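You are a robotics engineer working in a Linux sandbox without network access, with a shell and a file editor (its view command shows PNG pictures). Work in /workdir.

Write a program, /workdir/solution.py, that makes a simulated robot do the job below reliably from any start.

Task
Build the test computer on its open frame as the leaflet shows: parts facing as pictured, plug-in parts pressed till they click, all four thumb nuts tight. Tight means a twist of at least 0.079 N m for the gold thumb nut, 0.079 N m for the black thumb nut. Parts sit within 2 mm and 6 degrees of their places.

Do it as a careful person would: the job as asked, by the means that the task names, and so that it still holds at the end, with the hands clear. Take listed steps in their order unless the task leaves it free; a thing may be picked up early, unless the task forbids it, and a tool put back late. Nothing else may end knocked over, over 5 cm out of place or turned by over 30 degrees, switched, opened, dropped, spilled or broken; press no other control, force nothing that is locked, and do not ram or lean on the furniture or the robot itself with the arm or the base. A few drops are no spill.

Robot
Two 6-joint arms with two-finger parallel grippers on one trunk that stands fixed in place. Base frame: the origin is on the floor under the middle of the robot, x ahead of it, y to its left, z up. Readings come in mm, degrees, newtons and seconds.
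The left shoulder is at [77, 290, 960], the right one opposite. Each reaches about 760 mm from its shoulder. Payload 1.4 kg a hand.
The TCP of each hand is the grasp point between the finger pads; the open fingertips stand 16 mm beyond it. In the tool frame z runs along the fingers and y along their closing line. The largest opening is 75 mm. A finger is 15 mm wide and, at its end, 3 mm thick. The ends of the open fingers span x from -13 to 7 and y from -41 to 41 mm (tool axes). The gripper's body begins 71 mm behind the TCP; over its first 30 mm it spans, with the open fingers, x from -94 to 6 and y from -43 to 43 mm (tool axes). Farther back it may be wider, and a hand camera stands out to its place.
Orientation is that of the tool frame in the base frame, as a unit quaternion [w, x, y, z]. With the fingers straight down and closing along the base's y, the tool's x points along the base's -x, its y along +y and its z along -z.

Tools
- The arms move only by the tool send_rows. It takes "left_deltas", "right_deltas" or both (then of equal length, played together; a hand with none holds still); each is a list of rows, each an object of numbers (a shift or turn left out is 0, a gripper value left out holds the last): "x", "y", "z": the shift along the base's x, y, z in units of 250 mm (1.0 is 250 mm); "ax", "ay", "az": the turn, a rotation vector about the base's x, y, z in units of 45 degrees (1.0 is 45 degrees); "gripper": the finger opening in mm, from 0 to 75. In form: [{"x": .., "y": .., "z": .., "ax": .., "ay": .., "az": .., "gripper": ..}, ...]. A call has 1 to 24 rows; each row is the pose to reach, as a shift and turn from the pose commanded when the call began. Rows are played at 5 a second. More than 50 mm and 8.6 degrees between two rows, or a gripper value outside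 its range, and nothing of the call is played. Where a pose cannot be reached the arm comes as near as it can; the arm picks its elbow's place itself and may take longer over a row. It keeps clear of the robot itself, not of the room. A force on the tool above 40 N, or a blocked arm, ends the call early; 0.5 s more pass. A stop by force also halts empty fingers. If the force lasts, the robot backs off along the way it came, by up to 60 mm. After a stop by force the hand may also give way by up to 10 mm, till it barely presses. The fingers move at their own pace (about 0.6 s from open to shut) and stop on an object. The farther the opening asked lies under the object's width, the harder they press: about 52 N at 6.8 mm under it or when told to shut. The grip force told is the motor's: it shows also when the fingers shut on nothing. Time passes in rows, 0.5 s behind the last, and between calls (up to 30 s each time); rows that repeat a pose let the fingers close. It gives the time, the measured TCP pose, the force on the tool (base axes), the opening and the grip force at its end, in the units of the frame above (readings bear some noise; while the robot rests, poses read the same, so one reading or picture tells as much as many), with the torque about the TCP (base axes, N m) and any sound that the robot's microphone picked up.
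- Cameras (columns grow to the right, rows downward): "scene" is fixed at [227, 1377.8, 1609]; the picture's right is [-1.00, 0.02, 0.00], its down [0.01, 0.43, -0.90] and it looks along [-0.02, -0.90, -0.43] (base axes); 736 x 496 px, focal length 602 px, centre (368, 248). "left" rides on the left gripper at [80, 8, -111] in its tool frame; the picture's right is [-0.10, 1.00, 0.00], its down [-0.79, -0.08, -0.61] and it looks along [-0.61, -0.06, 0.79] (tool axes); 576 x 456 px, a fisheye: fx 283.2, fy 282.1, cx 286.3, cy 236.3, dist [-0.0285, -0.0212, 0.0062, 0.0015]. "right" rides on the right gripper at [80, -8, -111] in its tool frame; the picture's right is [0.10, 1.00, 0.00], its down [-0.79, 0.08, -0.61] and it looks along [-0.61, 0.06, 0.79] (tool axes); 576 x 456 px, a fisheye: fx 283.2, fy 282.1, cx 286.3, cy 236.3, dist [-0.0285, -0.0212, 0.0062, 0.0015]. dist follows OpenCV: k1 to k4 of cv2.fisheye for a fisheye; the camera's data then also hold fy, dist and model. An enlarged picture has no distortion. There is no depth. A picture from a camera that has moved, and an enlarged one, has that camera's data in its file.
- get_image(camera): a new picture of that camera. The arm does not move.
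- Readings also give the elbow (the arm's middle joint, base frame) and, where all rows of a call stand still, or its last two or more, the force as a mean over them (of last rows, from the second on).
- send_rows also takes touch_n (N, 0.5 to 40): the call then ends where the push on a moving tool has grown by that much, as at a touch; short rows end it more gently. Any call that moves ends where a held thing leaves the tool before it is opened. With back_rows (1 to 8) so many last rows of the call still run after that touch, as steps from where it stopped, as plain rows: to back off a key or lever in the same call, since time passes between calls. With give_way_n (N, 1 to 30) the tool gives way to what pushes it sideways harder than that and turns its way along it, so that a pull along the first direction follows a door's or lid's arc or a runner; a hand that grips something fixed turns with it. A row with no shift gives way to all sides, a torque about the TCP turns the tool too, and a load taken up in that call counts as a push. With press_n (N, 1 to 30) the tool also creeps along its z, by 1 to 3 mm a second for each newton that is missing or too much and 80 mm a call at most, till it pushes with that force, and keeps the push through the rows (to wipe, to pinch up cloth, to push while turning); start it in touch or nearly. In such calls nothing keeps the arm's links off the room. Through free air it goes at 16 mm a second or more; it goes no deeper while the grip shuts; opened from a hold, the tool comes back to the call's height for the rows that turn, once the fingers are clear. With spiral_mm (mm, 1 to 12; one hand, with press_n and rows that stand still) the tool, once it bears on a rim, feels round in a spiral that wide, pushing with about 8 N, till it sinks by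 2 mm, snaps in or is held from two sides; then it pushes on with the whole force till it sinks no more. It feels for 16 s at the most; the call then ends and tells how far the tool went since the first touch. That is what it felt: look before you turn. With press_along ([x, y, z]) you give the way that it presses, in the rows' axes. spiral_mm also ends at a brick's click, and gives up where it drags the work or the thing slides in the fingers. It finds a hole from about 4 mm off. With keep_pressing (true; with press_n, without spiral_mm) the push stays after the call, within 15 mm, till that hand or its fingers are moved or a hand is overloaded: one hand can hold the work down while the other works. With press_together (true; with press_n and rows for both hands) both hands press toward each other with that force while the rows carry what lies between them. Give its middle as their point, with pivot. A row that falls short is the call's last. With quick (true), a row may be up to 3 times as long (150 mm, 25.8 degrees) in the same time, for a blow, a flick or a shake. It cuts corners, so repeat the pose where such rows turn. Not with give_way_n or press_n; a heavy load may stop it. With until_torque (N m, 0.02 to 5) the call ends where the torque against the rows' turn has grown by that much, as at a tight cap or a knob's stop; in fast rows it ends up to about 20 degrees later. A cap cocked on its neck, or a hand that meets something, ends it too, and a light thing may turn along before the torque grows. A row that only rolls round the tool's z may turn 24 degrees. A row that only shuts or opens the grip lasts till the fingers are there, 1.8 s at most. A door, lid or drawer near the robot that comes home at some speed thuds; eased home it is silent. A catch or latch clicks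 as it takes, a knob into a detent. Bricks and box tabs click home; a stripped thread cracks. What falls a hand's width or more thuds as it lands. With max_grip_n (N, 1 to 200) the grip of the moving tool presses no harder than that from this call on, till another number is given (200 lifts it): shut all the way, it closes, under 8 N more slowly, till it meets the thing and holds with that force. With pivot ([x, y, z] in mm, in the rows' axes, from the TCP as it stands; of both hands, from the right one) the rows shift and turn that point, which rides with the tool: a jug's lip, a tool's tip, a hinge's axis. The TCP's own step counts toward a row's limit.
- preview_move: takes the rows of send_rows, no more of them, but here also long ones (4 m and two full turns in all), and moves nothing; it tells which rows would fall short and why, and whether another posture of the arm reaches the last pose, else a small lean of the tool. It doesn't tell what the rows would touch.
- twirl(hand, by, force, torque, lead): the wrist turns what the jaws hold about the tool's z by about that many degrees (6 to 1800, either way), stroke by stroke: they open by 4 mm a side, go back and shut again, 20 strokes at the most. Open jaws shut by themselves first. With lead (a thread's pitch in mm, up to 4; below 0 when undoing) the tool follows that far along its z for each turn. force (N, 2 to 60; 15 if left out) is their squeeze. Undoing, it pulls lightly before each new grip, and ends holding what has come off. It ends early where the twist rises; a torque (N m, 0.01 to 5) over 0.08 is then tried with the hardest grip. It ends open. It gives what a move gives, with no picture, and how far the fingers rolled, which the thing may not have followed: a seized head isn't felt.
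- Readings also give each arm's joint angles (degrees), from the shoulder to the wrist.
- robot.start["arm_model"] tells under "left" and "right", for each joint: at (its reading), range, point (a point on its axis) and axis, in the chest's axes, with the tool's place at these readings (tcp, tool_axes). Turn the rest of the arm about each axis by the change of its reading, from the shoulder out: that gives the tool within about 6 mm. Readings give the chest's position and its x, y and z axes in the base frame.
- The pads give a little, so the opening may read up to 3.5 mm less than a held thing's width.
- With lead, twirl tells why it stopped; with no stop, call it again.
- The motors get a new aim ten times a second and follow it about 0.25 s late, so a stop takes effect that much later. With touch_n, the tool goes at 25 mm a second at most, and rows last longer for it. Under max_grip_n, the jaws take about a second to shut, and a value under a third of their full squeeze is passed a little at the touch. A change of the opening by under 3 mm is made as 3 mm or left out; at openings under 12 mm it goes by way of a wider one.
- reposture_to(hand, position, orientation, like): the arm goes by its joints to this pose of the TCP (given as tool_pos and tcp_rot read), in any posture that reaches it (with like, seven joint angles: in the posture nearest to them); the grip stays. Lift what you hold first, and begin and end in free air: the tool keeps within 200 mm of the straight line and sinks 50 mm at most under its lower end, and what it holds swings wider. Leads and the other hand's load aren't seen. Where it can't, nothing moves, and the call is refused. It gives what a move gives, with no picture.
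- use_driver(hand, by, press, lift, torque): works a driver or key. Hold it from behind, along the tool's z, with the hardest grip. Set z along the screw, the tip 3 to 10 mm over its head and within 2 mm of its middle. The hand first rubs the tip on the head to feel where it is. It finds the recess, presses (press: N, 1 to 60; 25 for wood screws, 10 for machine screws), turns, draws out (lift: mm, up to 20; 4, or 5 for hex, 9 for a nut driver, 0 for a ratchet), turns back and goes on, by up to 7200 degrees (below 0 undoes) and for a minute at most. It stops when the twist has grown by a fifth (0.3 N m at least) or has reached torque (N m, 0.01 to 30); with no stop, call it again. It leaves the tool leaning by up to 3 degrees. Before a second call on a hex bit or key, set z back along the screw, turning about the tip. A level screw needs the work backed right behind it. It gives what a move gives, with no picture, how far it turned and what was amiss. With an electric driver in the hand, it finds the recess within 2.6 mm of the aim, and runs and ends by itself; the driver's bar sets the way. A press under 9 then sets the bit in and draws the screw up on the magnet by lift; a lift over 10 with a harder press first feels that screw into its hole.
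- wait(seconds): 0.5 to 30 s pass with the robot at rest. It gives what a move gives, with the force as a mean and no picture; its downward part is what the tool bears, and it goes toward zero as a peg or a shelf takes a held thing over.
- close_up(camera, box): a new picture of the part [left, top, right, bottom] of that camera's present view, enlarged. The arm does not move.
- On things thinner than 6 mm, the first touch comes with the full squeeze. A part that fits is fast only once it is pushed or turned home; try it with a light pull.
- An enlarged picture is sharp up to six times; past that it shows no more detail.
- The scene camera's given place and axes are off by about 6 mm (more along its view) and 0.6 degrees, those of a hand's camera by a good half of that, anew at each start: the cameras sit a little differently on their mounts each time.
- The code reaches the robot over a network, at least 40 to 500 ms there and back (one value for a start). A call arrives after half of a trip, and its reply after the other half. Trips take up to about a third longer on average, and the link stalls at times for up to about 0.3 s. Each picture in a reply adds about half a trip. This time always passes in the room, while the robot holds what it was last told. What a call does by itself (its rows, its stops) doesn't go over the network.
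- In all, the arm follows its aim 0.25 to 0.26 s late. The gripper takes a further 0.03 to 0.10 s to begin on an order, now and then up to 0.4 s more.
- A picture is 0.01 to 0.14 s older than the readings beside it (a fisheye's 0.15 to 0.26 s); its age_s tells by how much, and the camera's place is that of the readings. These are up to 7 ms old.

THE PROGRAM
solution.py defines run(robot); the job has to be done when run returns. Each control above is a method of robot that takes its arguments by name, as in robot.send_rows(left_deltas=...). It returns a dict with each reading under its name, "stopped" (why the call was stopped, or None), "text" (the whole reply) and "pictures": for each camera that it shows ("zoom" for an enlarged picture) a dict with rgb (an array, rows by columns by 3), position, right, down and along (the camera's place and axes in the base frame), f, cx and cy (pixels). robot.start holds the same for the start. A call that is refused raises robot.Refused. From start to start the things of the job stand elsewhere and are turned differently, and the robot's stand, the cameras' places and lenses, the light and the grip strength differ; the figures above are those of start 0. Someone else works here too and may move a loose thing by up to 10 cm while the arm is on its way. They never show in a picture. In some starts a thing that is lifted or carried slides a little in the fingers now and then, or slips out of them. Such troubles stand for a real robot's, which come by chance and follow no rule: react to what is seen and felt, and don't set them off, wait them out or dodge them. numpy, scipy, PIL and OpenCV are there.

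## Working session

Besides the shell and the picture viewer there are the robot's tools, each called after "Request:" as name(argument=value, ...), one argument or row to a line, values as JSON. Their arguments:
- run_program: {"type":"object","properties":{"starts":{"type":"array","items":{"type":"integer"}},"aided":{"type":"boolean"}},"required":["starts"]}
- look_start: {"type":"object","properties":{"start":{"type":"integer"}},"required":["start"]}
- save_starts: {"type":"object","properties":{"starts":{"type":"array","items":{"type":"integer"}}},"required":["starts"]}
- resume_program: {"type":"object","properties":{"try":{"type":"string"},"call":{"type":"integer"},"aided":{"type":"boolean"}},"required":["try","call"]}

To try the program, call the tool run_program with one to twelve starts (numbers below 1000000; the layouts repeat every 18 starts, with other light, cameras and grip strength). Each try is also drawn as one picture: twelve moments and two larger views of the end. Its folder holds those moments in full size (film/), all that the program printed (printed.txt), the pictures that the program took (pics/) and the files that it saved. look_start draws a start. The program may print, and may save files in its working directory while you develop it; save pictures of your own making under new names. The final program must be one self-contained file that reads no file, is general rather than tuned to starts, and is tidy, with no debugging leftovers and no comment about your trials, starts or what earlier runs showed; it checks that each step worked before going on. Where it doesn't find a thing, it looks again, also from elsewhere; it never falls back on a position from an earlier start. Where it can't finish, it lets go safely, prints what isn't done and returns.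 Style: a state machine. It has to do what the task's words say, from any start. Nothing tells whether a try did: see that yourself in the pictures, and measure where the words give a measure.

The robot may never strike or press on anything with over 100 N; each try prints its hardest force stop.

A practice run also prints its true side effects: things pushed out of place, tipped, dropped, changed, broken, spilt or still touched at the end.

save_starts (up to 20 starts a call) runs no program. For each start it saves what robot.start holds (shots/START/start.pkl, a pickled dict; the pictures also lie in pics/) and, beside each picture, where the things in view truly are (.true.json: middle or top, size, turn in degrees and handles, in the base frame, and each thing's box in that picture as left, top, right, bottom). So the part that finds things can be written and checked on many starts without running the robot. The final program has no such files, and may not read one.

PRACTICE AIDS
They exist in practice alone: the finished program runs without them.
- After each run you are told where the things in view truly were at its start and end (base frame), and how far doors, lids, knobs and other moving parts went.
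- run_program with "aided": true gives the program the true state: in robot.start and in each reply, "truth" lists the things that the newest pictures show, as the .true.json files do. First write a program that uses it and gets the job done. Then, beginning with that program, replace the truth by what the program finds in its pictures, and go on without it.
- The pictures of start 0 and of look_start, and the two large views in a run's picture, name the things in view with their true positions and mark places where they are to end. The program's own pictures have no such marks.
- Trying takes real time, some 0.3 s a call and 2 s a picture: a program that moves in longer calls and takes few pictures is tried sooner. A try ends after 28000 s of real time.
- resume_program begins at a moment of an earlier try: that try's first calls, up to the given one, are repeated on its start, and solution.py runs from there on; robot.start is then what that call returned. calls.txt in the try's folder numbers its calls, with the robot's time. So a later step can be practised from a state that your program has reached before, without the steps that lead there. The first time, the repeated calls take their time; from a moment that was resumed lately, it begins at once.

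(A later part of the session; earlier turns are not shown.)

```bash
cd /workdir; sed -n 1,420p src/i_skills.py
```

```text
# ---------------------------------------------------------------------- goals

class Seat:
    """Where a part belongs. rim: how far above it the part meets its socket. early: how far above it to let go.
    lee: how far toward the near side to come down, so as to pass a tall neighbour."""

    good_enough = 10.0

    def __init__(self, computer, name, local, rim, way="laid", early=0.0, lee=0.0):
        self.computer, self.name, self.local, self.rim, self.early, self.lee = computer, name, local, rim, early, lee
        self.screwed, self.plugged = way == "screwed", way == "plugged"
        self.forces = () if early else (6, 12, 18, 23, 27) if self.plugged else (5,)
        self.snug, self.fast, self.presses, self.hardest, self.turned, self.slant = False, False, 0, 0.0, 0.0, 0.0

    def poses(self, kind):
        count = 24 if kind.repeats > 4 else kind.repeats
        return np.array([self.computer.pose @ self.local @ pose(axes=rz(360 * k / count)) for k in range(count)])

    def align(self, thing):
        """Of the poses that count as seated, settles on the one that is most like a part's."""
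        self.local = inverse(self.computer.pose) @ min(self.poses(thing.kind), key=lambda place: gap(place, thing.pose)[1])

    def holds(self, across, low, high):
        """Whether a part has its foot in the socket and is not wedged, going by its sideways error and its least and greatest height."""
        return (across < 3.0 or across < 6.5 and low < self.rim - 2.5) and high < min(self.rim + 1.0, low + 7.0)

    def options(self, planner, thing, grasps):
        """The poses that count as seated, with the cost and finger room for each arm and grasp."""
        places = self.poses(thing.kind)
        released = np.array([raised(place, 3.5 if self.screwed else self.early) for place in places])
        relief = planner.scene.relief(thing, extra=[(thing.shape, released[0])])
        costs, rooms = planner.standing_costs(grasps, released, relief, 3.0, 2.0)
        if len(places) == 2:
            costs[1] += 4.0
        if self.screwed:
            turning = np.maximum.accumulate([np.roll(costs, steps, axis=0) for steps in range(7)])
            costs = np.minimum(turning[6], turning[3] + 8.0)
        for place, side, index in np.argwhere(np.isfinite(costs) & (len(self.forces) > 1)):
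            arm, frame = planner.arms[side], grasps.frames[index]
            strength = arm.strength(arm.calibration.roughly(places[place] @ frame), inverse(frame)[:3, 3])
            costs[place, side, index] += max(max(self.forces) - strength, 0.0) * (0.05 * min(self.rim, 10.0) + self.presses)
        return places, costs, rooms


class Aside:
    """Any free place on the bench outside a banned region."""

    good_enough = 40.0

    def __init__(self, banned):
        self.banned = banned

    def options(self, planner, thing, grasps):
        relief = planner.scene.relief(thing)
        places = planner.bench_places(thing.kind, relief, thing.kind.stands[0], self.banned)
        costs, rooms = planner.taking_costs(grasps, places, relief, relief)
        return places, costs + 6.0 * (places[:, 2, 2] < 0.9)[:, None, None], rooms


def seats(computer):
    """The leaflet's steps in their order."""
    def on_board(x, y, z):
        return pose(np.add(BOARD_ON_FRAME, (x, y, z)))

    x, y = CPU_AT
    steps = [("mainboard", on_board(0, 0, 0), 9.3),
             *(("gold nut", on_board(-HOLE_SPREAD, side * HOLE_SPREAD, 0), 7.7, "screwed", 8.5) for side in (1, -1)),
             ("processor", on_board(x, y, 3.3), 2.5),
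             ("contact frame", on_board(x, y, 5.9), 13.7),
             ("heat sink", on_board(-13, 53, 1), 3.8, "plugged"),
             *(("black nut", on_board(x, y + side * STUD_SPREAD, 12.9), 6.7, "screwed", 6.5) for side in (1, -1)),
             ("power module", on_board(-4, -76, 1), 9.9, "plugged"),
             *(("memory", on_board(slot, 0, 1), 5.9, "plugged") for slot in (-44, -63)),
             ("cooler", on_board(x, y, 7.6), 5.3, "plugged"),
             ("fan", on_board(x + CRADLE_AT[0], y, 7.6 + CRADLE_AT[2] + 40), 18.0, "plugged", 10.0, 6.0),
             ("button", pose((-62, -99, PLATE_TOP)), 5.2, "plugged"),
             ("drive", pose((35, -101, PLATE_TOP + 1)), 21.0, "plugged"),
             ("card", on_board(16, 76, 1), 9.3, "plugged")]
    return [Seat(computer, *step) for step in steps]


# --------------------------------------------------------------------- skills

OUTLOOKS = (((400, 430, 1000), 10, 5), ((400, 150, 1000), -20, 5), ((500, 130, 990), -25, 20), ((520, 380, 990), -15, 20))
NOOKS = (((370, 300, 950), 0, -12), ((600, 220, 935), -10, 30), ((370, 150, 945), -45, -8), ((570, 70, 935), -30, 30),
         ((400, 400, 945), 45, 0), ((600, 400, 935), 10, 30))


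class Skills:
    """What the hands can do, each with a check that it worked."""

    def __init__(self, scene):
        self.scene, self.planner, self.arms = scene, Planner(scene), scene.arms

    # ---- moving and looking

    def other(self, arm):
        return self.arms[arm is self.arms[0]]

    def travel(self, arm, q):
        arm.watching = False
        if self.scene.bench.local is None or not arm.oriented:
            arm.follow([q])
        else:
            arm.follow(self.planner.way(arm, q), 40.0 if arm.load is None else 30.0 if arm.load.shape.radius > 20 else 16.0)

    def go(self, arm, tool):
        self.travel(arm, within_range(arm.calibration.exact(tool)))

    def park(self, arm):
        if np.abs(arm.goal - arm.resting).max() > 1.0:
            self.travel(arm, arm.resting)

    def make_way(self, arm):
        """Sends the other arm out of the way."""
        self.park(self.other(arm))

    def look_from(self, arm, outlook, first=False):
        (x, y, z), yaw, pitch = outlook
        mirror = arm.chain.mirror
        self.make_way(arm)
        if self.scene.bench.local is not None:
            ground = self.scene.relief().maps[-1].take(Relief.cells(np.array([x, y * mirror])))
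            z = max(z, ground + 45.0 + 2.0 * (0 if arm.load is None else arm.load.shape.radius))
        self.travel(arm, within_range(arm.chain.joints(pose((x, y * mirror, z), hand_axes(yaw * mirror, pitch)))))
        if arm.load is None and arm.opening < 70:
            arm.grip(75)
        if not arm.oriented:
            self.scene.calibrate(arm)
        if first:
            self.scene.orient(arm)
        if arm.oriented:
            self.scene.scan(arm)

    def look_over(self, thing, swing):
        """Scans the surroundings of a thing, or of the place where it was lost, with the nearer hand."""
        point = thing.last[:3, 3] if thing.local is None else thing.middle
        arm = min(self.arms, key=lambda arm: norm((point - arm.chain.base)[:2]))
        way = (point - arm.chain.base) * (1, 1, 0)
        x, y, _ = arm.chain.base + unit(way) * np.clip(norm(way), 330, 500)
        yaw, pitch = math.degrees(math.atan2(way[1], way[0])) + swing, np.interp(norm(way), (420, 600), (5, 22))
        self.look_from(arm, ((max(x, 330), y * arm.chain.mirror, BENCH_TOP + 195), yaw * arm.chain.mirror, pitch))
        if thing.local is None:
            self.scene.look_back(arm, thing)

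    def examine(self, fan, swing):
        """Looks the standing fan in the face."""
        for arm in sorted(self.arms, key=lambda arm: norm((fan.middle - arm.chain.base)[:2])):
            self.make_way(arm)
            path = self.planner.vantage(arm, fan, fan.middle, rz(swing) @ fan.pose[:3, 0])
            if path is not None:
                arm.grip(75)
                arm.follow(path)
                view = self.scene.zoom(arm, apply(fan.pose, fan.shape.corners), 20.0)
                if not self.scene.measure(arm, view, fan, SETTLED, NUDGED, 0.38):
                    return fan.forget()
                return self.scene.turn_fan(view, fan)

    def get_clear(self, arm):
        """Brings a hand up out of whatever it was at, and finds out whether it still holds its load."""
        if arm.load is not None:
            arm.grip(0)
            if not arm.holds(arm.load.width):
                self.lose(arm)
        if arm.load is None and 3 < arm.opening < 70:
            arm.grip(arm.opening + 5)
        inward = unit((arm.chain.base - arm.tool[:3, 3]) * (1, 1, 0))
        for way in (UP, -arm.tool[:3, 2], unit(UP + inward)) if arm.tool[2, 3] < BENCH_TOP + 185 else ():
            with contextlib.suppress(Trouble):
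                return arm.slide(shifted(arm.tool, 45.0 * way), 8.0)

    def lay_down(self, arm):
        """Leaves a held thing on a free place, if it can be, as it lies best."""
        move = self.planner.plan(arm.load, Aside(None))
        if move is None or move.action == "hand_over":
            self.shed(arm)
        else:
            self.put_down(move)

    def shed(self, arm):
        """Lays down a load that may hang any way from the fingers, along an arc that folds it back."""
        radius, base, relief = arm.load.shape.radius, arm.chain.base, self.scene.relief()
        spots = [spot for share in (1.3, 0.8, 0.3) for spot in self.planner.free_spots(relief, share * radius)
                 if 300 < norm((spot - base)[:2]) < 460]
        if not spots:
            raise Trouble(f"there is no room to lay the {arm.load.name} down")
        way, length = unit((spots[0] - base) * (1, 1, 0)), min(2.0 * radius - 10.0, 120.0)
        start = pose(spots[0] + (TIP + 3.0) * UP - 0.5 * length * way, hand_axes(math.degrees(math.atan2(way[1], way[0])), 0))
        self.make_way(arm)
        self.withdraw(arm, max(BENCH_TOP + 150.0 + length - arm.tool[2, 3], 0.0))
        self.go(arm, raised(start, 140.0 + length))
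        for height in np.linspace(length, 0, math.ceil(length / 10) + 1):
            aim = shifted(start, height * UP + math.sqrt(length ** 2 - height ** 2) * way)
            arm.slide(aim)
            if arm.tool[2, 3] > aim[2, 3] + 16.0:
                break
        self.ease(arm)
        arm.grip(arm.load.width + 25.0)
        self.lose(arm)
        self.withdraw(arm, 60.0)

    # ---- taking and leaving

    def pick(self, move, thing):
        if self.take(move, thing):
            move.arm.slide(raised(move.arm.tool, 35.0), 8.0)
            self.check_hold(move.arm)

    def take(self, move, thing):
        """Takes hold of a thing, unless it turns out to lie otherwise than planned. Gives whether it did."""
        arm, scene = move.arm, self.scene
        self.make_way(arm)
        arm.grip(move.opening)
        self.go(arm, thing.pose @ move.grasp @ backed(STAND_OFF))
        if not self.find_again(arm, thing):
            return False
        grasp = one_grasp(thing.kind, move.grasp, move.width)
        costs, rooms = self.planner.standing_costs(grasp, scene.grounded(thing)[None], scene.relief(thing), steep=0.0)
        if not np.isfinite(costs[0, self.arms.index(arm), 0]):
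            return False
        if abs(move.width + 2 * Relief.GAPS[rooms[0, 0]] - move.opening) > 1:
            arm.grip(move.width + 2 * Relief.GAPS[rooms[0, 0]])
        self.close_on(arm, thing, move.grasp, move.width)
        return True

    def headroom(self, thing, grasp):
        """How far to raise a grasp so that the fingers are over the thing."""
        tips = apply(thing.pose @ grasp, (0, 0, TIP))
        return max(apply(thing.pose, thing.shape.corners)[:, 2].max() - tips[2] + 18.0, 35.0)

    def close_on(self, arm, thing, grasp, width):
        """Brings the open fingers round a thing and takes it."""
        before, near = (thing.pose @ grasp @ backed(distance) for distance in (32.0, 12.0))
        arm.follow(arm.line(arm.tool, before) + arm.line(before, near), 12.0)
        self.pinch(arm, thing, grasp, width, -10.0 * near[:3, 2])
        held = inverse(thing.pose) @ arm.tool
        square = turn(np.degrees(np.cross(held[:3, 1], grasp[:3, 1]))) if thing.kind.repeats <= 4 else np.eye(3)
        held = pose(held[:3, 3] + grasp[:3, 1] * ((grasp[:3, 3] - held[:3, 3]) @ grasp[:3, 1]), square @ held[:3, :3])
        thing.put(inverse(held), variances((1.1, 0.4, 1.0, 1.0, 1.5, 1.0)), arm)
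        arm.load, thing.width = thing, width

    def pinch(self, arm, thing, grasp, width, back):
        depth, blocked = min(1.0, 0.06 * np.ptp(thing.shape.corners, axis=0).min() + 0.3), 0
        for attempt in range(7):
            arm.approach(thing.pose @ grasp, back)
            if attempt == 0 and not (self.scene.look_at(arm, thing, STILL, SLIPPED if thing.hand else NUDGED) or self.hidden(arm, thing)):
                raise Trouble(f"the {thing.name} is not between the fingers")
            miss = (inverse(thing.pose @ grasp) @ arm.tool)[:3, 3]
            trace("close_on miss", miss)
            if np.all(np.abs(miss) < np.array([1.5, 1.5, depth]) * (1 + 0.15 * attempt)):
                break
            if miss[2] < -4.5:
                blocked += 1
                if blocked == 3:
                    raise Trouble(f"the fingers do not get round the {thing.name}")
                above = grasp @ backed(4.0 - miss[2])
                self.settle(arm, lambda: thing.pose @ above, back)
                self.scene.look_at(arm, thing, UNSURE if thing.hand else SETTLED)
        arm.grip(0)
        trace("gripped", arm.opening, width)
        if not arm.holds(width) or arm.opening > width + 2.5:
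            arm.grip(width + 12)
            raise Trouble(f"the fingers shut to {arm.opening:.0f} mm on the {thing.name}")

    def check_hold(self, arm):
        thing = arm.load
        if not arm.holds(thing.width):
            raise Trouble(f"the {thing.name} slipped out of the fingers")

    def lose(self, arm):
        self.scene.distrust(arm.load.middle)
        arm.load.forget()
        arm.load = None

    def let_go(self, arm, opening, spread=(1.0, 1.0, 1.0, 1.5, 1.5, 2.0)):
        thing, place = arm.load, arm.load.pose
        arm.grip(opening)
        thing.put(place, variances(spread))
        arm.load = None

    def put_down(self, move):
        arm, thing = move.arm, move.arm.load
        self.make_way(arm)
        self.go(arm, raised(move.place, 22.0) @ inverse(thing.local))
        self.check_hold(arm)
        self.scene.look_at(arm, thing, SLIDING, SLIPPED)
        arm.approach(raised(move.place, 4.0) @ inverse(thing.local), 10.0 * UP)
        arm.slide(raised(move.place, -2.5) @ inverse(thing.local), 2.5)
        self.ease(arm)
        self.let_go(arm, move.opening)
        thing.local = settled(thing.kind, thing.local, apply(move.place, thing.shape.corners)[:, 2].min())
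        arm.slide(raised(arm.tool @ backed(STAND_OFF), 3.0), 8.0)

    def hand_over(self, move, thing):
        giver, taker, scene = thing.hand, move.arm, self.scene
        self.make_way(giver)
        self.go(giver, move.place @ inverse(thing.local))
        self.check_hold(giver)
        scene.look_at(giver, thing, SLIDING, SLIPPED)
        taker.grip(move.opening)
        self.go(taker, thing.pose @ move.grasp @ backed(STAND_OFF))
        if not scene.look_at(taker, thing, UNSURE, SLIPPED):
            raise Trouble(f"the {taker.side} hand does not see the {thing.name} in the other one")
        width = thing.width
        self.close_on(taker, thing, move.grasp, move.width)
        giver.load = None
        taker.slide(taker.tool)
        giver.grip(width + 14)
        giver.slide(giver.tool @ backed(STAND_OFF), 10.0)
        self.park(giver)
        self.check_hold(taker)

    def draw(self, move):
        """Draws the frame along by one of its studs, taking some of its weight."""
        arm, scene, frame = move.arm, self.scene, self.scene.computer
        self.make_way(arm)
        self.go(arm, raised(frame.pose @ move.grasp, 35.0))
        if not scene.look_at(arm, frame, STANDING, NUDGED):
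            frame.forget()
            raise Trouble("the frame is not where it was")
        arm.grip(move.opening)
        arm.slide(raised(frame.pose @ move.grasp, 12.0))
        self.pinch(arm, frame, move.grasp, move.width, 10.0 * UP)
        start, tips = arm.tool, (0, 0, TIP - 4)
        with contextlib.suppress(Trouble):
            arm.haul(arm.line(start, shifted(start, move.shift)), 10.0 * unit(move.shift) + 8.0 * UP, tips)
        trace("drawn", move.shift, apply(arm.tool, tips) - apply(start, tips), gap(start, arm.tool), arm.force, arm.opening)
        arm.push(arm.tool, np.zeros(3), tips)
        shift = (apply(arm.tool, tips) - apply(start, tips)) * (1, 1, 0)
        stud = min(STUDS, key=lambda stud: norm(move.grasp[:2, 3] - stud))
        frame.put(towed(frame, apply(frame.pose, (*stud, 0)), shift)[-1], variances((6, 6, 0.2, 0.1, 0.1, 5)))
        arm.grip(move.opening)
        self.withdraw(arm, 60.0)
        arm.grip(75)
        if not scene.measure(arm, scene.picture(arm), frame):
            frame.forget()

    def drag(self, move, thing):
        """Slides a thing along under the fingertips."""
        arm, tips = move.arm, np.array([0.0, 0.0, TIP])
        self.make_way(arm)
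        arm.grip(move.opening)
        self.go(arm, raised(thing.pose @ move.grasp, 30.0))
        if not self.find_again(arm, thing):
            return
        self.settle(arm, lambda: raised(thing.pose @ move.grasp, 4.0), 10.0 * UP)
        arm.slide(raised(thing.pose @ move.grasp, -1.0), 2.5)
        force = min(4.0 if thing.shape.radius < 20 else 6.0, 0.47 * arm.strength(arm.posture.q, tips))
        arm.push(arm.tool, -force * UP, tips)
        start, end = arm.tool, move.place @ move.grasp
        end[2, 3] = start[2, 3]
        arm.haul(arm.line(start, end), force * (0.45 * unit(move.shift) - UP), tips)
        trace("dragged", move.shift, apply(arm.tool, tips) - apply(start, tips), arm.force)
        arm.push(arm.tool, np.zeros(3), tips)
        self.withdraw(arm, 45.0)
        thing.put(move.place, variances((8, 8, 1.0, 1.5, 1.5, 10)))
        if not self.scene.look_at(arm, thing, least=0.47):
            thing.forget()

    def shove(self, move, thing):
        """Pushes a thing along from the side with the shut fingertips."""
        arm, tips = move.arm, np.array([0.0, 0.0, TIP])
        self.make_way(arm)
        arm.grip(0)
        self.go(arm, raised(thing.pose @ move.grasp, self.headroom(thing, move.grasp)))
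        if not self.find_again(arm, thing):
            return
        start = thing.pose @ move.grasp
        self.settle(arm, lambda: raised(start, 12.0), 10.0 * UP)
        arm.slide(start, 4.0)
        arm.haul(arm.line(start, shifted(start, move.shift)), 1.2 * unit(move.shift), tips)
        trace("shoved", move.shift, apply(arm.tool, tips) - apply(start, tips), arm.force)
        arm.slide(shifted(arm.tool, -3.0 * unit(move.shift)), 3.0)
        self.withdraw(arm, self.headroom(thing, move.grasp) + 10.0)
        arm.grip(75)
        thing.put(move.place, variances((8, 8, 2.0, 3.0, 3.0, 10)))
        if not self.scene.look_at(arm, thing, least=0.5):
            thing.forget()

    def tip_up(self, move, thing):
        """Pushes the flat fan against a tray's edge and rolls it up on end over that edge."""
        arm, wall, tips = move.arm, move.place, np.array([0.0, 0.0, TIP])
        tools, forces = tipping_path(move.grasp)
        self.make_way(arm)
        arm.grip(move.opening)
        self.go(arm, raised(wall @ shifted(tools[0], (-22, 0, 0)), 40.0))
        if not self.find_again(arm, thing):
            return
        self.scene.turn_fan(self.scene.zoom(arm, apply(thing.pose, thing.shape.corners)), thing)
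        outermost = apply(inverse(wall) @ thing.pose, thing.shape.corners)[:, 0].min()
        arm.approach(wall @ shifted(tools[0], (outermost + 76.0, 0, 0)), 25.0 * UP)
        tools, forces = wall @ tools, forces @ wall[:3, :3].T
        arm.haul(arm.line(arm.tool, tools[0]), 0.5 * forces[0], tips)
        arm.push(tools[0], forces[0], tips)
        trace("against", (inverse(tools[0]) @ arm.tool)[:3, 3], arm.force)
        arm.haul([arm.calibration.exact(tool) for tool in tools], forces, tips)
        trace("tipped", (inverse(tools[-1]) @ arm.tool)[:3, 3], arm.force)
        arm.push(arm.tool, np.zeros(3), tips)
        self.withdraw(arm, 45.0)
        arm.grip(75)
        lying = max(SQUARE_TURNS, key=lambda axes: np.sum(axes * (inverse(wall) @ thing.pose)[:3, :3]))
        thing.put(wall @ pose((8.5, 0, 40), ry(90) @ lying), variances((3, 5, 2, 3, 5, 4), wall[:3, :3]))
        if not self.scene.look_at(arm, thing, least=0.47):
            thing.forget()

    def find_again(self, arm, thing):
        """Whether a thing on the bench still lies much as it did, as far as the camera can tell."""
        before, wobbly = thing.pose, self.scene.is_loose(thing) and (thing.shape.radius > 25 or thing.last is not None)
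        if not (self.scene.look_at(arm, thing, SETTLED, NUDGED + TOPPLED * wobbly, 0.38) or self.hidden(arm, thing)):
            thing.forget()
            return False
        return gap(before, thing.pose)[0] < 15 and not (thing.shape.radius < 20 and self.scene.reconsider(arm, thing))

    def hidden(self, arm, thing):
        arm.lens.eye = arm.eye
        return self.scene.exposure(arm.lens, thing) < 0.35

    def ease(self, arm):
```

```bash
cd /workdir; grep -n "checkpoint\|CK\|^@" runs/065_start44/printed.txt | head -5; awk '/accept heat sink|accept/ {c++} {print NR": "$0}' runs/065_start44/printed.txt | grep -n "black nut\|Trouble\|GIVING" | cut -c1-220 | head -120
```

```text
2:== checkpoint 0 survey None t=0 real=0
90:== checkpoint 59 search None t=64 real=184
108:== checkpoint 67 search None t=70 real=214
119:== checkpoint 72 search None t=82 real=248
127:== checkpoint 77 search None t=96 real=263
18:18: guess black nut 0.21 [367.21 156.45 746.64]
19:19: guess black nut 0.16 [367.97  42.92 746.64]
20:20: guess black nut 0.24 [365.94 281.43 746.64]
21:21: guess black nut 0.17 [368.33  96.35 746.64]
22:22: guess black nut 0.21 [367.21 156.45 746.64]
23:23: guess black nut 0.16 [367.97  42.92 746.64]
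24:24: guess black nut 0.24 [365.94 281.43 746.64]
25:25: guess black nut 0.17 [368.33  96.35 746.64]
36:36: guess black nut 0.2 [369.11 -76.97 746.64]
37:37: guess black nut 0.15 [ 369.71 -235.63  746.64]
38:38: guess black nut 0.27 [432.08 -72.79 746.64]
39:39: guess black nut 0.41 [431.52 -74.04 746.64]
40:40: 013 iden black nut     ok  q0.59 s0.80 c0.43 n134 su0.7 tw[-0.6  0.4 -0.1  0.2  0.2 -0.2] @[431.2 -71.2 739.9]
41:41: hole black nut 14.85 1.0187036 0.78
42:42: guess black nut 0.2 [369.08 -77.01 746.64]
43:43: guess black nut 0.15 [ 369.66 -235.76  746.64]
44:44: guess black nut 0.15 [ 369.17 -126.9   746.64]
45:45: guess black nut 0.13 [532.11 292.77 750.64]
47:47: guess black nut 0.0 [ 691.83 -425.74  747.44]
48:48: guess black nut 0.24 [731.77  45.74 746.64]
49:49: guess black nut 0.04 [ 494.72 -302.89  750.64]
50:50: guess black nut 0.13 [ 747.26 -522.37  746.64]
52:52: guess black nut 0.09 [ 493.57 -238.18  750.64]
53:53: guess black nut 0.19 [619.9  326.7  750.64]
54:54: guess black nut 0.13 [ 453.21 -214.88  750.64]
55:55: guess black nut 0.16 [530.63 300.16 750.64]
63:63: guess black nut 0.07 [741.21  63.1  746.64]
64:64: guess black nut 0.11 [ 409.39 -520.18  746.64]
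65:65: guess black nut 0.12 [575.51 161.16 766.54]
66:66: guess black nut 0.14 [536.14 162.7  767.34]
69:69: 025 meas black nut     ok  q0.57 s0.80 c0.41 n182 su0.8 tw[-0.8  0.7  0.4  0.1 -0.1  1.8] @[430.2 -70.3 740.4]
70:70: guess black nut 0.0 [ 739.59 -416.74  747.44]
71:71: guess black nut 0.23 [ 366.21 -140.57  746.64]
72:72: guess black nut 0.2 [368.03 -90.94 746.64]
73:73: guess black nut 0.13 [733.77  52.92 746.64]
75:75: 027 meas black nut     ok  q0.54 s0.72 c0.41 n226 su0.7 tw[ 1.1 -1.2  1.6  0.2 -0.2 -0.3] @[431.6 -71.5 741.7]
76:76: guess black nut 0.25 [ 587.03 -370.46  750.64]
77:77: guess black nut 0.33 [ 480.12 -212.64  758.64]
78:78: guess black nut 0.16 [ 479.74 -213.28  758.64]
79:79: guess black nut 0.0 [ 732.5  -419.61  747.44]
80:80: guess black nut 0.42 [ 529.4  -230.14  762.44]
81:81: guess black nut 0.2 [ 529.   -233.88  762.44]
86:86: guess black nut 0.01 [614.21 398.93 747.44]
87:87: guess black nut 0.0 [ 639.9  -289.74  751.44]
88:88: guess black nut 0.06 [552.9  157.1  766.54]
89:89: guess black nut 0.16 [673.08 193.75 750.64]
91:91: 030 meas black nut     ok  q0.58 s0.80 c0.43 n215 su1.1 tw[-2.   1.1  1.6  0.1  0.2 -0.1] @[428.4 -69.5 741.6]
92:92: guess black nut 0.24 [ 490.29 -272.2   750.64]
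93:93: guess black nut 0.45 [ 373.02 -212.06  746.64]
94:94: guess black nut 0.43 [ 373.35 -211.7   746.64]
95:95: 031 iden black nut     BAD q0.36 s0.27 c0.48 n388 su1.9 tw[ 0.2 -3.   0.4  0.   0.  -1.4] @[ 373.5 -207.3  747. ]
96:96: guess black nut 0.22 [ 694.8  -373.54  750.64]
97:97: guess black nut 0.36 [ 599.23 -320.17  750.64]
98:98: guess black nut 0.3 [ 598.98 -321.12  751.44]
101:101: guess black nut 0.14 [732.47  59.5  746.64]
102:102: guess black nut 0.16 [ 594.63 -353.2   750.64]
103:103: guess black nut 0.53 [ 554.75 -262.76  750.64]
104:104: guess black nut 0.54 [ 553.13 -262.88  750.64]
105:105: 033 iden black nut     BAD q0.49 s0.47 c0.51 n38 su1.9 tw[ 1.5 -2.1  1.6  0.   0.   3.6] @[ 555.7 -265.   760.4]
106:106: guess black nut 0.28 [657.89 175.45 751.44]
107:107: guess black nut 0.3 [657.98 175.56 751.44]
113:113: guess black nut 0.24 [ 462.88 -363.38  750.64]
114:114: guess black nut 0.3 [ 574.02 -371.13  750.64]
115:115: guess black nut 0.29 [ 574.17 -371.    750.64]
116:116: guess black nut 0.04 [ 409.59 -368.28  746.64]
117:117: guess black nut 0.38 [ 479.99 -382.14  750.64]
118:118: guess black nut 0.24 [ 480.6  -383.06  750.64]
120:120: guess black nut 0.49 [584.49 300.9  766.54]
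121:121: guess black nut 0.39 [583.37 302.2  766.54]
122:122: 035 iden black nut     BAD q0.37 s0.31 c0.45 n82 su3.2 tw[  2.1   0.3  -0.9  -0.    0.  -30.6] @[585.8 295.1 765.6]
123:123: guess black nut 0.44 [ 533.05 -241.71  750.64]
124:124: guess black nut 0.31 [ 535.58 -242.6   750.64]
125:125: guess black nut 0.2 [ 478.62 -196.23  758.59]
126:126: guess black nut 0.0 [572.85 306.02 751.44]
128:128: guess black nut 0.2 [ 385.77 -462.2   746.64]
129:129: guess black nut 0.23 [ 577.24 -331.41  750.64]
130:130: guess black nut 0.0 [ 475.78 -496.27  747.44]
131:131: guess black nut 0.43 [ 531.56 -262.52  751.44]
132:132: guess black nut 0.39 [ 531.56 -262.52  751.44]
133:133: 036 iden black nut     BAD q0.29 s0.22 c0.38 n117 su1.8 tw[ 0.2 -2.1  2.3  0.1  0.  -1.8] @[ 530.  -258.2  753. ]
135:135: guess black nut 0.3 [731.9   44.15 746.64]
136:136: guess black nut 0.39 [733.63  43.64 746.64]
137:137: 037 iden black nut     ok  q0.60 s0.83 c0.44 n122 su1.4 tw[ 0.4 -1.3 -2.3  0.3  0.5 -0.3] @[732.7  43.  737.7]
138:138: hole black nut 14.85 1.0121351 0.58
154:154: choose black nut pick right 2.76 26.9 [ 0.25  0.08 -0.97] [430.02 -70.3  740.08]
155:155: == checkpoint 104 pick black nut t=159 real=329
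156:156: 041 meas black nut     ok  q0.55 s0.69 c0.44 n347 su0.5 tw[ 0.5 -0.5  0.7  0.   0.1 -0.2] @[430.6 -70.8 740.7]
157:157: hole black nut 14.85 0.99827635 0.77
158:158: 042 iden black nut     BAD q0.46 s0.49 c0.42 n318 su0.8 tw[ 0.9 -0.1 -1.1 -0.   0.1  6.2] @[437.4 -67.7 745.6]
159:159: 043 meas black nut     ok  q0.50 s0.58 c0.43 n395 su0.3 tw[-0.3 -0.   0.4  0.1  0.1 -0.2] @[429.9 -70.6 740.5]
163:163: == checkpoint 115 arrange black nut t=183 real=349
164:164: choose black nut deliver right 0.76 26.9 [ 0.25  0.07 -0.96] [ 530.   -450.    740.02]
165:165: == checkpoint 115 deliver black nut t=183 real=351
166:166: == checkpoint 115 put_down black nut t=183 real=351
167:167: 044 meas black nut     ok  q0.68 s0.74 c0.63 n160 su0.5 tw[ 0.7  0.2 -0.9  0.   0.  -0. ] @[ 528.5 -448.1  760.4]
168:168: == checkpoint 123 arrange black nut t=206 real=374
342:342: Trouble in 'deliver': the gold nut does not catch its thread
385:385: Trouble in 'deliver': the gold nut does not catch its thread
515:515: Trouble in 'pick': the fingers do not get round the heat sink
576:576: choose black nut pick right 11.26 18.9 [ 0.13 -0.48 -0.87] [ 530.89 -450.38  740.02]
577:577: == checkpoint 619 pick black nut t=1457 real=2297
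578:578: 168 meas black nut     ok  q0.45 s0.70 c0.29 n263 su1.0 tw[-0.2  0.8 -1.3  1.   0.2 -0. ] @[ 530.7 -449.5  738.7]
579:579: 169 iden black nut     BAD q0.39 s0.56 c0.27 n352 su0.4 tw[-0.3  1.3  1.  -0.  -0.   1.5] @[ 532.9 -454.9  747.6]
580:580: 170 meas black nut     ok  q0.38 s0.62 c0.24 n376 su0.7 tw[ 0.3 -0.8 -0.  -0.3 -0.1  0.3] @[ 531.2 -450.8  739.7]
582:582: 171 meas black nut     ok  q0.41 s0.58 c0.28 n286 su0.2 tw[ 0.  -0.3 -0.2 -0.  -0.   0.3] @[ 530.9 -450.3  739.5]
584:584: 172 meas black nut     ok  q0.41 s0.64 c0.27 n263 su1.6 tw[-1.  -1.2 -0.1 -0.1 -0.   0.4] @[ 529.9 -451.3  739.6]
586:586: Trouble in 'pick': the fingers do not get round the black nut
587:587: == checkpoint 639 recover black nut t=1506 real=2339
588:588: == checkpoint 641 review black nut t=1511 real=2342
593:593: 176 meas black nut     ok  q0.57 s0.72 c0.45 n224 su1.0 tw[ 0.8  0.5  1.2  0.1 -0.3 -0.4] @[ 530.9 -450.3  740.9]
594:594: choose black nut pick right 22.06 26.9 [ 0.25  0.08 -0.96] [ 530.92 -450.27  739.89]
595:595: == checkpoint 649 pick black nut t=1518 real=2359
596:596: 177 meas black nut     ok  q0.70 s0.74 c0.67 n245 su0.8 tw[-1.4 -0.9  0.8 -0.1  0.1 -0.3] @[ 529.5 -451.2  740.7]
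597:597: hole black nut 14.85 0.9999685 0.81
598:598: 178 meas black nut     BAD q0.00 s0.00 c0.00 n0 su0.0 tw[0. 0. 0. 0. 0. 0.] @[ 530.7 -450.6  739.9]
600:600: 179 meas black nut     BAD q0.00 s0.00 c0.00 n0 su0.0 tw[0. 0. 0. 0. 0. 0.] @[ 530.7 -450.6  739.9]
602:602: 180 meas black nut     BAD q0.00 s0.00 c0.00 n0 su0.0 tw[0. 0. 0. 0. 0. 0.] @[ 530.7 -450.6  739.9]
604:604: Trouble in 'pick': the fingers do not get round the black nut
605:605: == checkpoint 668 recover black nut t=1564 real=2394
606:606: == checkpoint 670 review black nut t=1568 real=2397
```

```bash
cd /workdir; sed -n 576,830p runs/065_start44/printed.txt | grep -v "^guess\|^hole" | cut -c1-170 | head -170
```

```text
choose black nut pick right 11.26 18.9 [ 0.13 -0.48 -0.87] [ 530.89 -450.38  740.02]
== checkpoint 619 pick black nut t=1457 real=2297
168 meas black nut     ok  q0.45 s0.70 c0.29 n263 su1.0 tw[-0.2  0.8 -1.3  1.   0.2 -0. ] @[ 530.7 -449.5  738.7]
169 iden black nut     BAD q0.39 s0.56 c0.27 n352 su0.4 tw[-0.3  1.3  1.  -0.  -0.   1.5] @[ 532.9 -454.9  747.6]
170 meas black nut     ok  q0.38 s0.62 c0.24 n376 su0.7 tw[ 0.3 -0.8 -0.  -0.3 -0.1  0.3] @[ 531.2 -450.8  739.7]
close_on miss [-3.86  2.08 -6.73]
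171 meas black nut     ok  q0.41 s0.58 c0.28 n286 su0.2 tw[ 0.  -0.3 -0.2 -0.  -0.   0.3] @[ 530.9 -450.3  739.5]
close_on miss [-3.49  2.44 -5.66]
172 meas black nut     ok  q0.41 s0.64 c0.27 n263 su1.6 tw[-1.  -1.2 -0.1 -0.1 -0.   0.4] @[ 529.9 -451.3  739.6]
close_on miss [-4.61  3.59 -7.13]
Trouble in 'pick': the fingers do not get round the black nut
== checkpoint 639 recover black nut t=1506 real=2339
== checkpoint 641 review black nut t=1511 real=2342
swinging [ 0.02  0.32 -0.7   0.39 -0.12  0.05]
173 meas card          ok  q0.59 s0.62 c0.56 n628 su1.0 tw[-0.8 -1.   0.9 -0.   0.1  0. ] @[ 610.1 -388.5  745.1]
174 meas memory        ok  q0.74 s0.71 c0.78 n374 su0.5 tw[-0.2  0.1  0.2  0.1 -0.2  0.4] @[ 443.1 -259.2  744.1]
175 meas power module  ok  q0.71 s0.62 c0.80 n383 su0.7 tw[ 0.4  0.3 -0.9  0.2 -0.   0.2] @[ 466.2 -376.2  743. ]
176 meas black nut     ok  q0.57 s0.72 c0.45 n224 su1.0 tw[ 0.8  0.5  1.2  0.1 -0.3 -0.4] @[ 530.9 -450.3  740.9]
choose black nut pick right 22.06 26.9 [ 0.25  0.08 -0.96] [ 530.92 -450.27  739.89]
== checkpoint 649 pick black nut t=1518 real=2359
177 meas black nut     ok  q0.70 s0.74 c0.67 n245 su0.8 tw[-1.4 -0.9  0.8 -0.1  0.1 -0.3] @[ 529.5 -451.2  740.7]
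178 meas black nut     BAD q0.00 s0.00 c0.00 n0 su0.0 tw[0. 0. 0. 0. 0. 0.] @[ 530.7 -450.6  739.9]
close_on miss [-4.28 -0.11 -6.11]
179 meas black nut     BAD q0.00 s0.00 c0.00 n0 su0.0 tw[0. 0. 0. 0. 0. 0.] @[ 530.7 -450.6  739.9]
close_on miss [-4.27 -1.25 -4.86]
180 meas black nut     BAD q0.00 s0.00 c0.00 n0 su0.0 tw[0. 0. 0. 0. 0. 0.] @[ 530.7 -450.6  739.9]
close_on miss [-5.16 -0.73 -5.76]
Trouble in 'pick': the fingers do not get round the black nut
== checkpoint 668 recover black nut t=1564 real=2394
== checkpoint 670 review black nut t=1568 real=2397
181 meas card          ok  q0.67 s0.73 c0.62 n616 su2.0 tw[ 0.5  0.4  0.6  0.7 -0.1 -0.2] @[ 611.1 -387.2  744.8]
182 meas cooler        ok  q0.75 s0.74 c0.76 n393 su1.2 tw[-0.7 -0.7 -0.1 -0.2 -0.4 -0.1] @[ 484.7 -464.2  804.6]
183 meas power module  ok  q0.53 s0.38 c0.73 n319 su1.0 tw[-0.1 -0.4 -1.1 -0.1 -0.1 -0.8] @[ 465.7 -377.1  742.7]
184 meas black nut     ok  q0.61 s0.71 c0.52 n211 su0.4 tw[ 0.   0.   0.6 -0.2 -0.1  0.1] @[ 530.7 -450.7  740.4]
choose black nut pick right 24.53 18.9 [ 0.25 -0.06 -0.97] [ 530.8  -450.76  739.88]
== checkpoint 677 pick black nut t=1574 real=2412
185 meas black nut     ok  q0.55 s0.67 c0.45 n293 su1.0 tw[-0.6 -1.1 -0.2  0.1  0.2 -0.6] @[ 530.2 -451.8  739.6]
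186 iden black nut     BAD q0.44 s0.48 c0.40 n256 su1.5 tw[ 3.4 -0.9 -4.2  0.   0.2  3.3] @[ 540.7 -453.2  742.4]
187 meas black nut     ok  q0.45 s0.52 c0.38 n286 su1.9 tw[ 0.4  1.1 -0.   0.1 -0.   0.1] @[ 531.  -450.2  739.8]
close_on miss [-4.1  -0.24 -6.35]
188 meas black nut     ok  q0.58 s0.64 c0.52 n268 su0.5 tw[ 0.9 -0.  -0.6  0.  -0.  -0.1] @[ 531.6 -450.9  739.3]
close_on miss [-4.77  1.21 -5.99]
189 meas black nut     ok  q0.58 s0.67 c0.51 n276 su0.5 tw[ 0.4  0.  -0.8  0.   0.1 -0.3] @[ 531.4 -450.8  739.1]
close_on miss [-6.81  1.53 -7.49]
Trouble in 'pick': the fingers do not get round the black nut
== checkpoint 696 recover black nut t=1621 real=2448
== checkpoint 698 review black nut t=1626 real=2451
swinging [-0.03  0.19 -0.49  0.3  -0.06 -0.03]
190 meas power module  ok  q0.56 s0.45 c0.70 n441 su0.9 tw[ 1.3  0.3 -1.1  0.  -0.1  0.6] @[ 466.9 -376.5  742.6]
191 meas black nut     ok  q0.60 s0.72 c0.51 n240 su0.4 tw[-0.6  0.2  1.2  0.  -0.2 -0.7] @[ 530.3 -450.5  741.1]
choose black nut pick right 14.26 18.9 [ 0.12 -0.48 -0.87] [ 530.74 -450.65  739.87]
== checkpoint 704 pick black nut t=1632 real=2462
192 meas black nut     ok  q0.46 s0.74 c0.29 n285 su0.5 tw[ 0.4  0.1 -0.5  0.2  0.1 -0.1] @[ 531.1 -450.5  739.4]
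193 iden black nut     BAD q0.39 s0.54 c0.28 n348 su0.5 tw[-0.6  0.7  0.9 -0.  -0.1 -1. ] @[ 533.  -455.9  747.5]
194 meas black nut     ok  q0.39 s0.66 c0.22 n274 su0.7 tw[ 0.6 -1.1 -0.2 -0.1 -0.1 -0. ] @[ 531.6 -451.6  739.6]
close_on miss [-5.15  4.08 -8.72]
195 meas black nut     ok  q0.43 s0.66 c0.28 n293 su0.3 tw[-0.  -0.2  0.  -0.  -0.   0.1] @[ 531.  -450.9  739.8]
close_on miss [-3.26  2.59 -4.93]
196 meas black nut     ok  q0.42 s0.63 c0.28 n333 su0.3 tw[ 0.3 -0.5 -0.2 -0.1 -0.1  0. ] @[ 531.3 -451.4  739.6]
close_on miss [-3.82  4.06 -6.1 ]
Trouble in 'pick': the fingers do not get round the black nut
== checkpoint 723 recover black nut t=1677 real=2497
== checkpoint 725 review black nut t=1681 real=2501
swinging [ 0.02  0.48 -1.02  0.61  0.01  0.01]
197 meas card          ok  q0.60 s0.62 c0.58 n630 su1.3 tw[-1.4 -0.3  0.9 -0.2  0.2  0.4] @[ 609.3 -388.2  745.2]
198 meas power module  ok  q0.71 s0.63 c0.80 n383 su0.7 tw[-0.   0.7 -0.7  0.2  0.   0.3] @[ 465.9 -376.   743. ]
199 meas black nut     ok  q0.58 s0.73 c0.46 n222 su2.0 tw[ 2.3 -0.4  1.8  0.  -0.4 -0.2] @[ 533.5 -451.2  741.5]
choose black nut pick right 17.27 18.9 [ 0.12 -0.48 -0.87] [ 533.11 -450.95  739.9 ]
== checkpoint 732 pick black nut t=1688 real=2517
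200 meas black nut     ok  q0.46 s0.73 c0.29 n308 su0.8 tw[ 1.2 -0.2 -0.3  0.2  0.1 -0.2] @[ 534.3 -451.1  739.6]
201 iden black nut     BAD q0.38 s0.52 c0.28 n350 su0.5 tw[-0.5  0.8  0.9 -0.1 -0.  -3.1] @[ 534.7 -456.6  747.5]
202 meas black nut     ok  q0.39 s0.68 c0.23 n268 su0.9 tw[ 0.8 -0.5 -0.3 -0.1 -0.1  0. ] @[ 534.3 -451.3  739.6]
close_on miss [-3.94  2.48 -6.51]
203 meas black nut     ok  q0.43 s0.61 c0.30 n230 su0.3 tw[ 0.3  0.  -0.  -0.  -0.  -0.2] @[ 534.1 -450.8  739.8]
close_on miss [-4.05  4.88 -6.2 ]
204 meas black nut     ok  q0.42 s0.61 c0.29 n283 su1.2 tw[-1.2  0.4  0.1 -0.   0.1 -0.2] @[ 532.8 -450.4  739.9]
close_on miss [-1.87  2.65 -5.47]
Trouble in 'pick': the fingers do not get round the black nut
== checkpoint 751 recover black nut t=1738 real=2557
== checkpoint 753 review black nut t=1742 real=2559
swinging [-0.07  0.31 -0.68  0.43  0.01 -0.1 ]
205 meas card          ok  q0.67 s0.74 c0.61 n644 su1.6 tw[ 0.8  0.6  0.7  0.6 -0.1 -0.3] @[ 610.7 -387.1  745. ]
206 meas cooler        ok  q0.75 s0.75 c0.75 n395 su0.5 tw[-0.6 -0.5  0.2 -0.1 -0.1  0. ] @[ 484.1 -464.2  805. ]
207 meas power module  ok  q0.53 s0.38 c0.73 n280 su0.9 tw[-0.4 -0.6 -0.7 -0.2 -0.1 -0.6] @[ 465.2 -377.1  743. ]
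208 meas black nut     ok  q0.61 s0.71 c0.52 n211 su0.6 tw[ 0.2 -0.7 -0.2 -0.2  0.  -0.2] @[ 533.4 -451.6  739.6]
choose black nut pick right 20.26 18.9 [ 0.12 -0.48 -0.87] [ 533.28 -451.34  739.82]
== checkpoint 761 pick black nut t=1748 real=2574
209 meas black nut     ok  q0.45 s0.69 c0.29 n266 su0.8 tw[ 0.7 -0.1 -0.7  0.1  0.2 -0.3] @[ 534.  -451.5  739.1]
210 iden black nut     BAD q0.40 s0.56 c0.28 n352 su0.7 tw[-0.5  1.3  1.2 -0.1 -0.  -5.4] @[ 534.6 -456.4  747.8]
211 meas black nut     ok  q0.39 s0.63 c0.24 n273 su0.5 tw[-0.4  0.8  0.2 -0.   0.1 -0.1] @[ 533.2 -450.3  740. ]
close_on miss [-4.14  2.58 -6.66]
212 meas black nut     ok  q0.41 s0.59 c0.28 n282 su0.6 tw[ 0.1  0.1  0.4 -0.   0.  -0.3] @[ 533.6 -451.   740.2]
close_on miss [-3.84  2.49 -6.57]
213 meas black nut     ok  q0.40 s0.55 c0.29 n373 su0.3 tw[ 0.2 -0.6 -0.3 -0.1  0.1 -0.2] @[ 533.8 -451.9  739.5]
close_on miss [-4.69  4.49 -7.81]
Trouble in 'pick': the fingers do not get round the black nut
== checkpoint 780 recover black nut t=1796 real=2610
== checkpoint 782 review black nut t=1801 real=2613
swinging [-0.06  0.18 -0.42  0.2  -0.1  -0.07]
214 meas card          ok  q0.55 s0.69 c0.44 n470 su1.6 tw[-0.6 -0.2 -0.9 -0.4  0.4  0.2] @[ 609.3 -388.   743.5]
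215 meas black nut     ok  q0.61 s0.73 c0.51 n239 su1.7 tw[ 2.1  0.3  1.1 -0.1 -0.2  0.4] @[ 536.  -451.1  740.9]
choose black nut pick right 23.27 18.9 [ 0.11 -0.48 -0.87] [ 535.27 -451.15  739.92]
== checkpoint 788 pick black nut t=1807 real=2626
216 meas black nut     ok  q0.44 s0.66 c0.29 n327 su0.6 tw[-0.1 -0.3 -0.1  0.2  0.3 -0.2] @[ 535.2 -451.4  739.8]
217 iden black nut     BAD q0.40 s0.57 c0.28 n350 su0.8 tw[-0.5  1.5  1.4 -0.  -0.  -6.2] @[ 536.2 -456.5  748. ]
218 meas black nut     ok  q0.38 s0.57 c0.25 n375 su0.5 tw[ 0.5 -0.7 -0.3 -0.1  0.   0. ] @[ 535.8 -451.9  739.6]
close_on miss [-4.05  2.24 -6.13]
219 meas black nut     ok  q0.41 s0.61 c0.28 n301 su0.6 tw[ 0.1  0.6  0.1 -0.   0.1 -0. ] @[ 535.5 -450.7  740. ]
close_on miss [-4.39  3.15 -5.9 ]
220 meas black nut     ok  q0.39 s0.60 c0.26 n289 su0.8 tw[ 0.5 -1.  -0.1 -0.1 -0.  -0.1] @[ 536.1 -451.9  739.8]
close_on miss [-4.41  3.82 -7.33]
Trouble in 'pick': the fingers do not get round the black nut
== checkpoint 807 recover black nut t=1855 real=2663
== checkpoint 809 review black nut t=1859 real=2666
swinging [ 0.02  0.89 -1.88  1.09 -0.03 -0.01]
221 meas card          ok  q0.58 s0.63 c0.54 n627 su1.2 tw[-0.1 -0.5  1.3 -0.2  0.   0.4] @[ 609.6 -388.4  745.7]
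222 meas black nut     ok  q0.58 s0.73 c0.46 n220 su0.5 tw[ 0.8 -0.  -0.3  0.  -0.1 -0.2] @[ 536.6 -451.4  739.6]
choose black nut pick right 23.05 22.9 [ 0.19  0.18 -0.96] [ 536.23 -451.46  739.88]
== checkpoint 815 pick black nut t=1866 real=2681
223 meas black nut     ok  q0.54 s0.72 c0.40 n292 su0.9 tw[ 0.3 -1.  -0.3 -0.2  0.   0.1] @[ 536.5 -452.4  739.5]
224 iden black nut     BAD q0.44 s0.50 c0.39 n256 su1.4 tw[ 1.8  2.3 -3.5 -0.1  0.1 -6.4] @[ 543.2 -445.3  743.2]
225 meas black nut     ok  q0.49 s0.70 c0.34 n309 su0.5 tw[-0.1 -0.5  0.2  0.   0.   0. ] @[ 536.2 -452.6  740.1]
close_on miss [-2.16  1.1  -4.07]
close_on miss [-3.7  -0.79 -6.68]
226 meas black nut     ok  q0.53 s0.70 c0.41 n314 su0.5 tw[-0.6 -0.2  0.3  0.1 -0.   0. ] @[ 535.8 -452.5  740.1]
close_on miss [-1.86  0.57 -3.28]
close_on miss [-4.93 -0.73 -6.36]
227 meas black nut     ok  q0.54 s0.67 c0.44 n389 su0.3 tw[ 0.3  0.3 -0.3  0.1 -0.1  0.2] @[ 536.4 -452.   739.5]
close_on miss [-5.19 -1.6  -7.04]
Trouble in 'pick': the fingers do not get round the black nut
== checkpoint 833 recover black nut t=1912 real=2720
== checkpoint 835 review black nut t=1917 real=2723
228 meas card          ok  q0.69 s0.75 c0.63 n644 su1.5 tw[ 0.7  0.4 -0.1  0.5 -0.1 -0.6] @[ 609.8 -387.5  744.3]
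229 meas cooler        ok  q0.75 s0.75 c0.76 n396 su0.4 tw[-0.4 -0.4  0.1 -0.1 -0.  -0. ] @[ 483.9 -464.2  804.9]
230 meas black nut     ok  q0.61 s0.72 c0.51 n171 su0.8 tw[-1.5  0.7  3.6  0.   0.2  0. ] @[ 534.7 -451.4  743.4]
!!!! GIVING UP black nut
choose black nut pick right 4.45 26.9 [ 0.26 -0.01 -0.97] [ 535.81 -452.36  739.87]
== checkpoint 841 pick black nut t=1923 real=2733
231 meas black nut     ok  q0.56 s0.75 c0.41 n251 su0.6 tw[ 0.9  0.1 -0.1 -0.1  0.2  0.3] @[ 536.7 -452.3  739.8]
232 iden black nut     BAD q0.42 s0.44 c0.40 n256 su1.3 tw[ 2.4 -0.7 -3.3  0.   0.2  3.5] @[ 545.6 -452.   743.4]
233 meas black nut     BAD q0.00 s0.00 c0.00 n0 su0.0 tw[0. 0. 0. 0. 0. 0.] @[ 536.  -452.3  739.9]
close_on miss [-5.4  -0.37 -6.52]
234 meas black nut     BAD q0.00 s0.00 c0.00 n0 su0.0 tw[0. 0. 0. 0. 0. 0.] @[ 536.  -452.3  739.9]
close_on miss [-6.05  0.51 -7.68]
235 meas black nut     BAD q0.00 s0.00 c0.00 n0 su0.0 tw[0. 0. 0. 0. 0. 0.] @[ 536.  -452.3  739.9]
close_on miss [-5.11  1.65 -7.37]
Trouble in 'pick': the fingers do not get round the black nut
== checkpoint 860 recover black nut t=1967 real=2766
== checkpoint 862 review black nut t=1971 real=2769
swinging [ 0.05  0.28 -0.56  0.29  0.01  0.1 ]
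236 meas card          ok  q0.60 s0.63 c0.58 n627 su1.4 tw[-1.1  0.5  1.  -0.2  0.1  0.6] @[ 608.4 -387.6  745.4]
237 meas black nut     ok  q0.58 s0.73 c0.46 n223 su0.9 tw[ 0.5  1.1 -0.4  0.1 -0.2  0.3] @[ 536.4 -451.1  739.5]
choose black nut pick right 4.5 26.9 [ 0.23  0.13 -0.97] [ 536.13 -451.59  739.91]
== checkpoint 868 pick black nut t=1977 real=2777
238 meas black nut     ok  q0.54 s0.72 c0.40 n293 su0.8 tw[ 0.6 -0.7 -0.5 -0.2  0.1  0.4] @[ 536.8 -452.3  739.5]
239 iden black nut     BAD q0.41 s0.46 c0.37 n316 su1.6 tw[  1.1   1.9  -2.7   0.    0.  -10.5] @[ 543.8 -447.4  743.9]
240 meas black nut     ok  q0.56 s0.65 c0.48 n360 su0.6 tw[-0.1  0.1 -0.6 -0.1  0.1 -0. ] @[ 536.2 -452.   739.3]
close_on miss [-6.28 -2.54 -6.89]
241 meas black nut     ok  q0.55 s0.69 c0.43 n379 su0.2 tw[ 0.3  0.1 -0.3 -0.1  0.1  0. ] @[ 536.5 -452.   739.6]
close_on miss [-5.1  -1.11 -5.99]
242 meas black nut     ok  q0.55 s0.68 c0.45 n353 su0.4 tw[ 0.1 -0.2 -0.3 -0.1  0.   0.3] @[ 536.4 -452.3  739.6]
close_on miss [-7.96 -3.9  -8.51]
Trouble in 'pick': the fingers do not get round the black nut
== checkpoint 887 recover black nut t=2021 real=2810
== checkpoint 889 review black nut t=2026 real=2813
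swinging [-0.08  0.19 -0.42  0.26 -0.03 -0.05]
243 meas card          ok  q0.70 s0.76 c0.64 n648 su1.4 tw[ 1.1  0.9 -0.3  0.4 -0.1 -0.5] @[ 610.1 -387.   744.1]
244 meas cooler        ok  q0.75 s0.75 c0.75 n397 su0.2 tw[ 0.  -0.1 -0.  -0.1  0.  -0. ] @[ 484.2 -464.   804.7]
245 meas black nut     ok  q0.62 s0.75 c0.52 n194 su0.7 tw[-1.2  0.6  2.5  0.1  0.2 -0.1] @[ 535.1 -451.7  742.3]
choose black nut pick right 5.34 22.9 [ 0.05 -0.25 -0.97] [ 535.96 -452.43  739.9 ]
```

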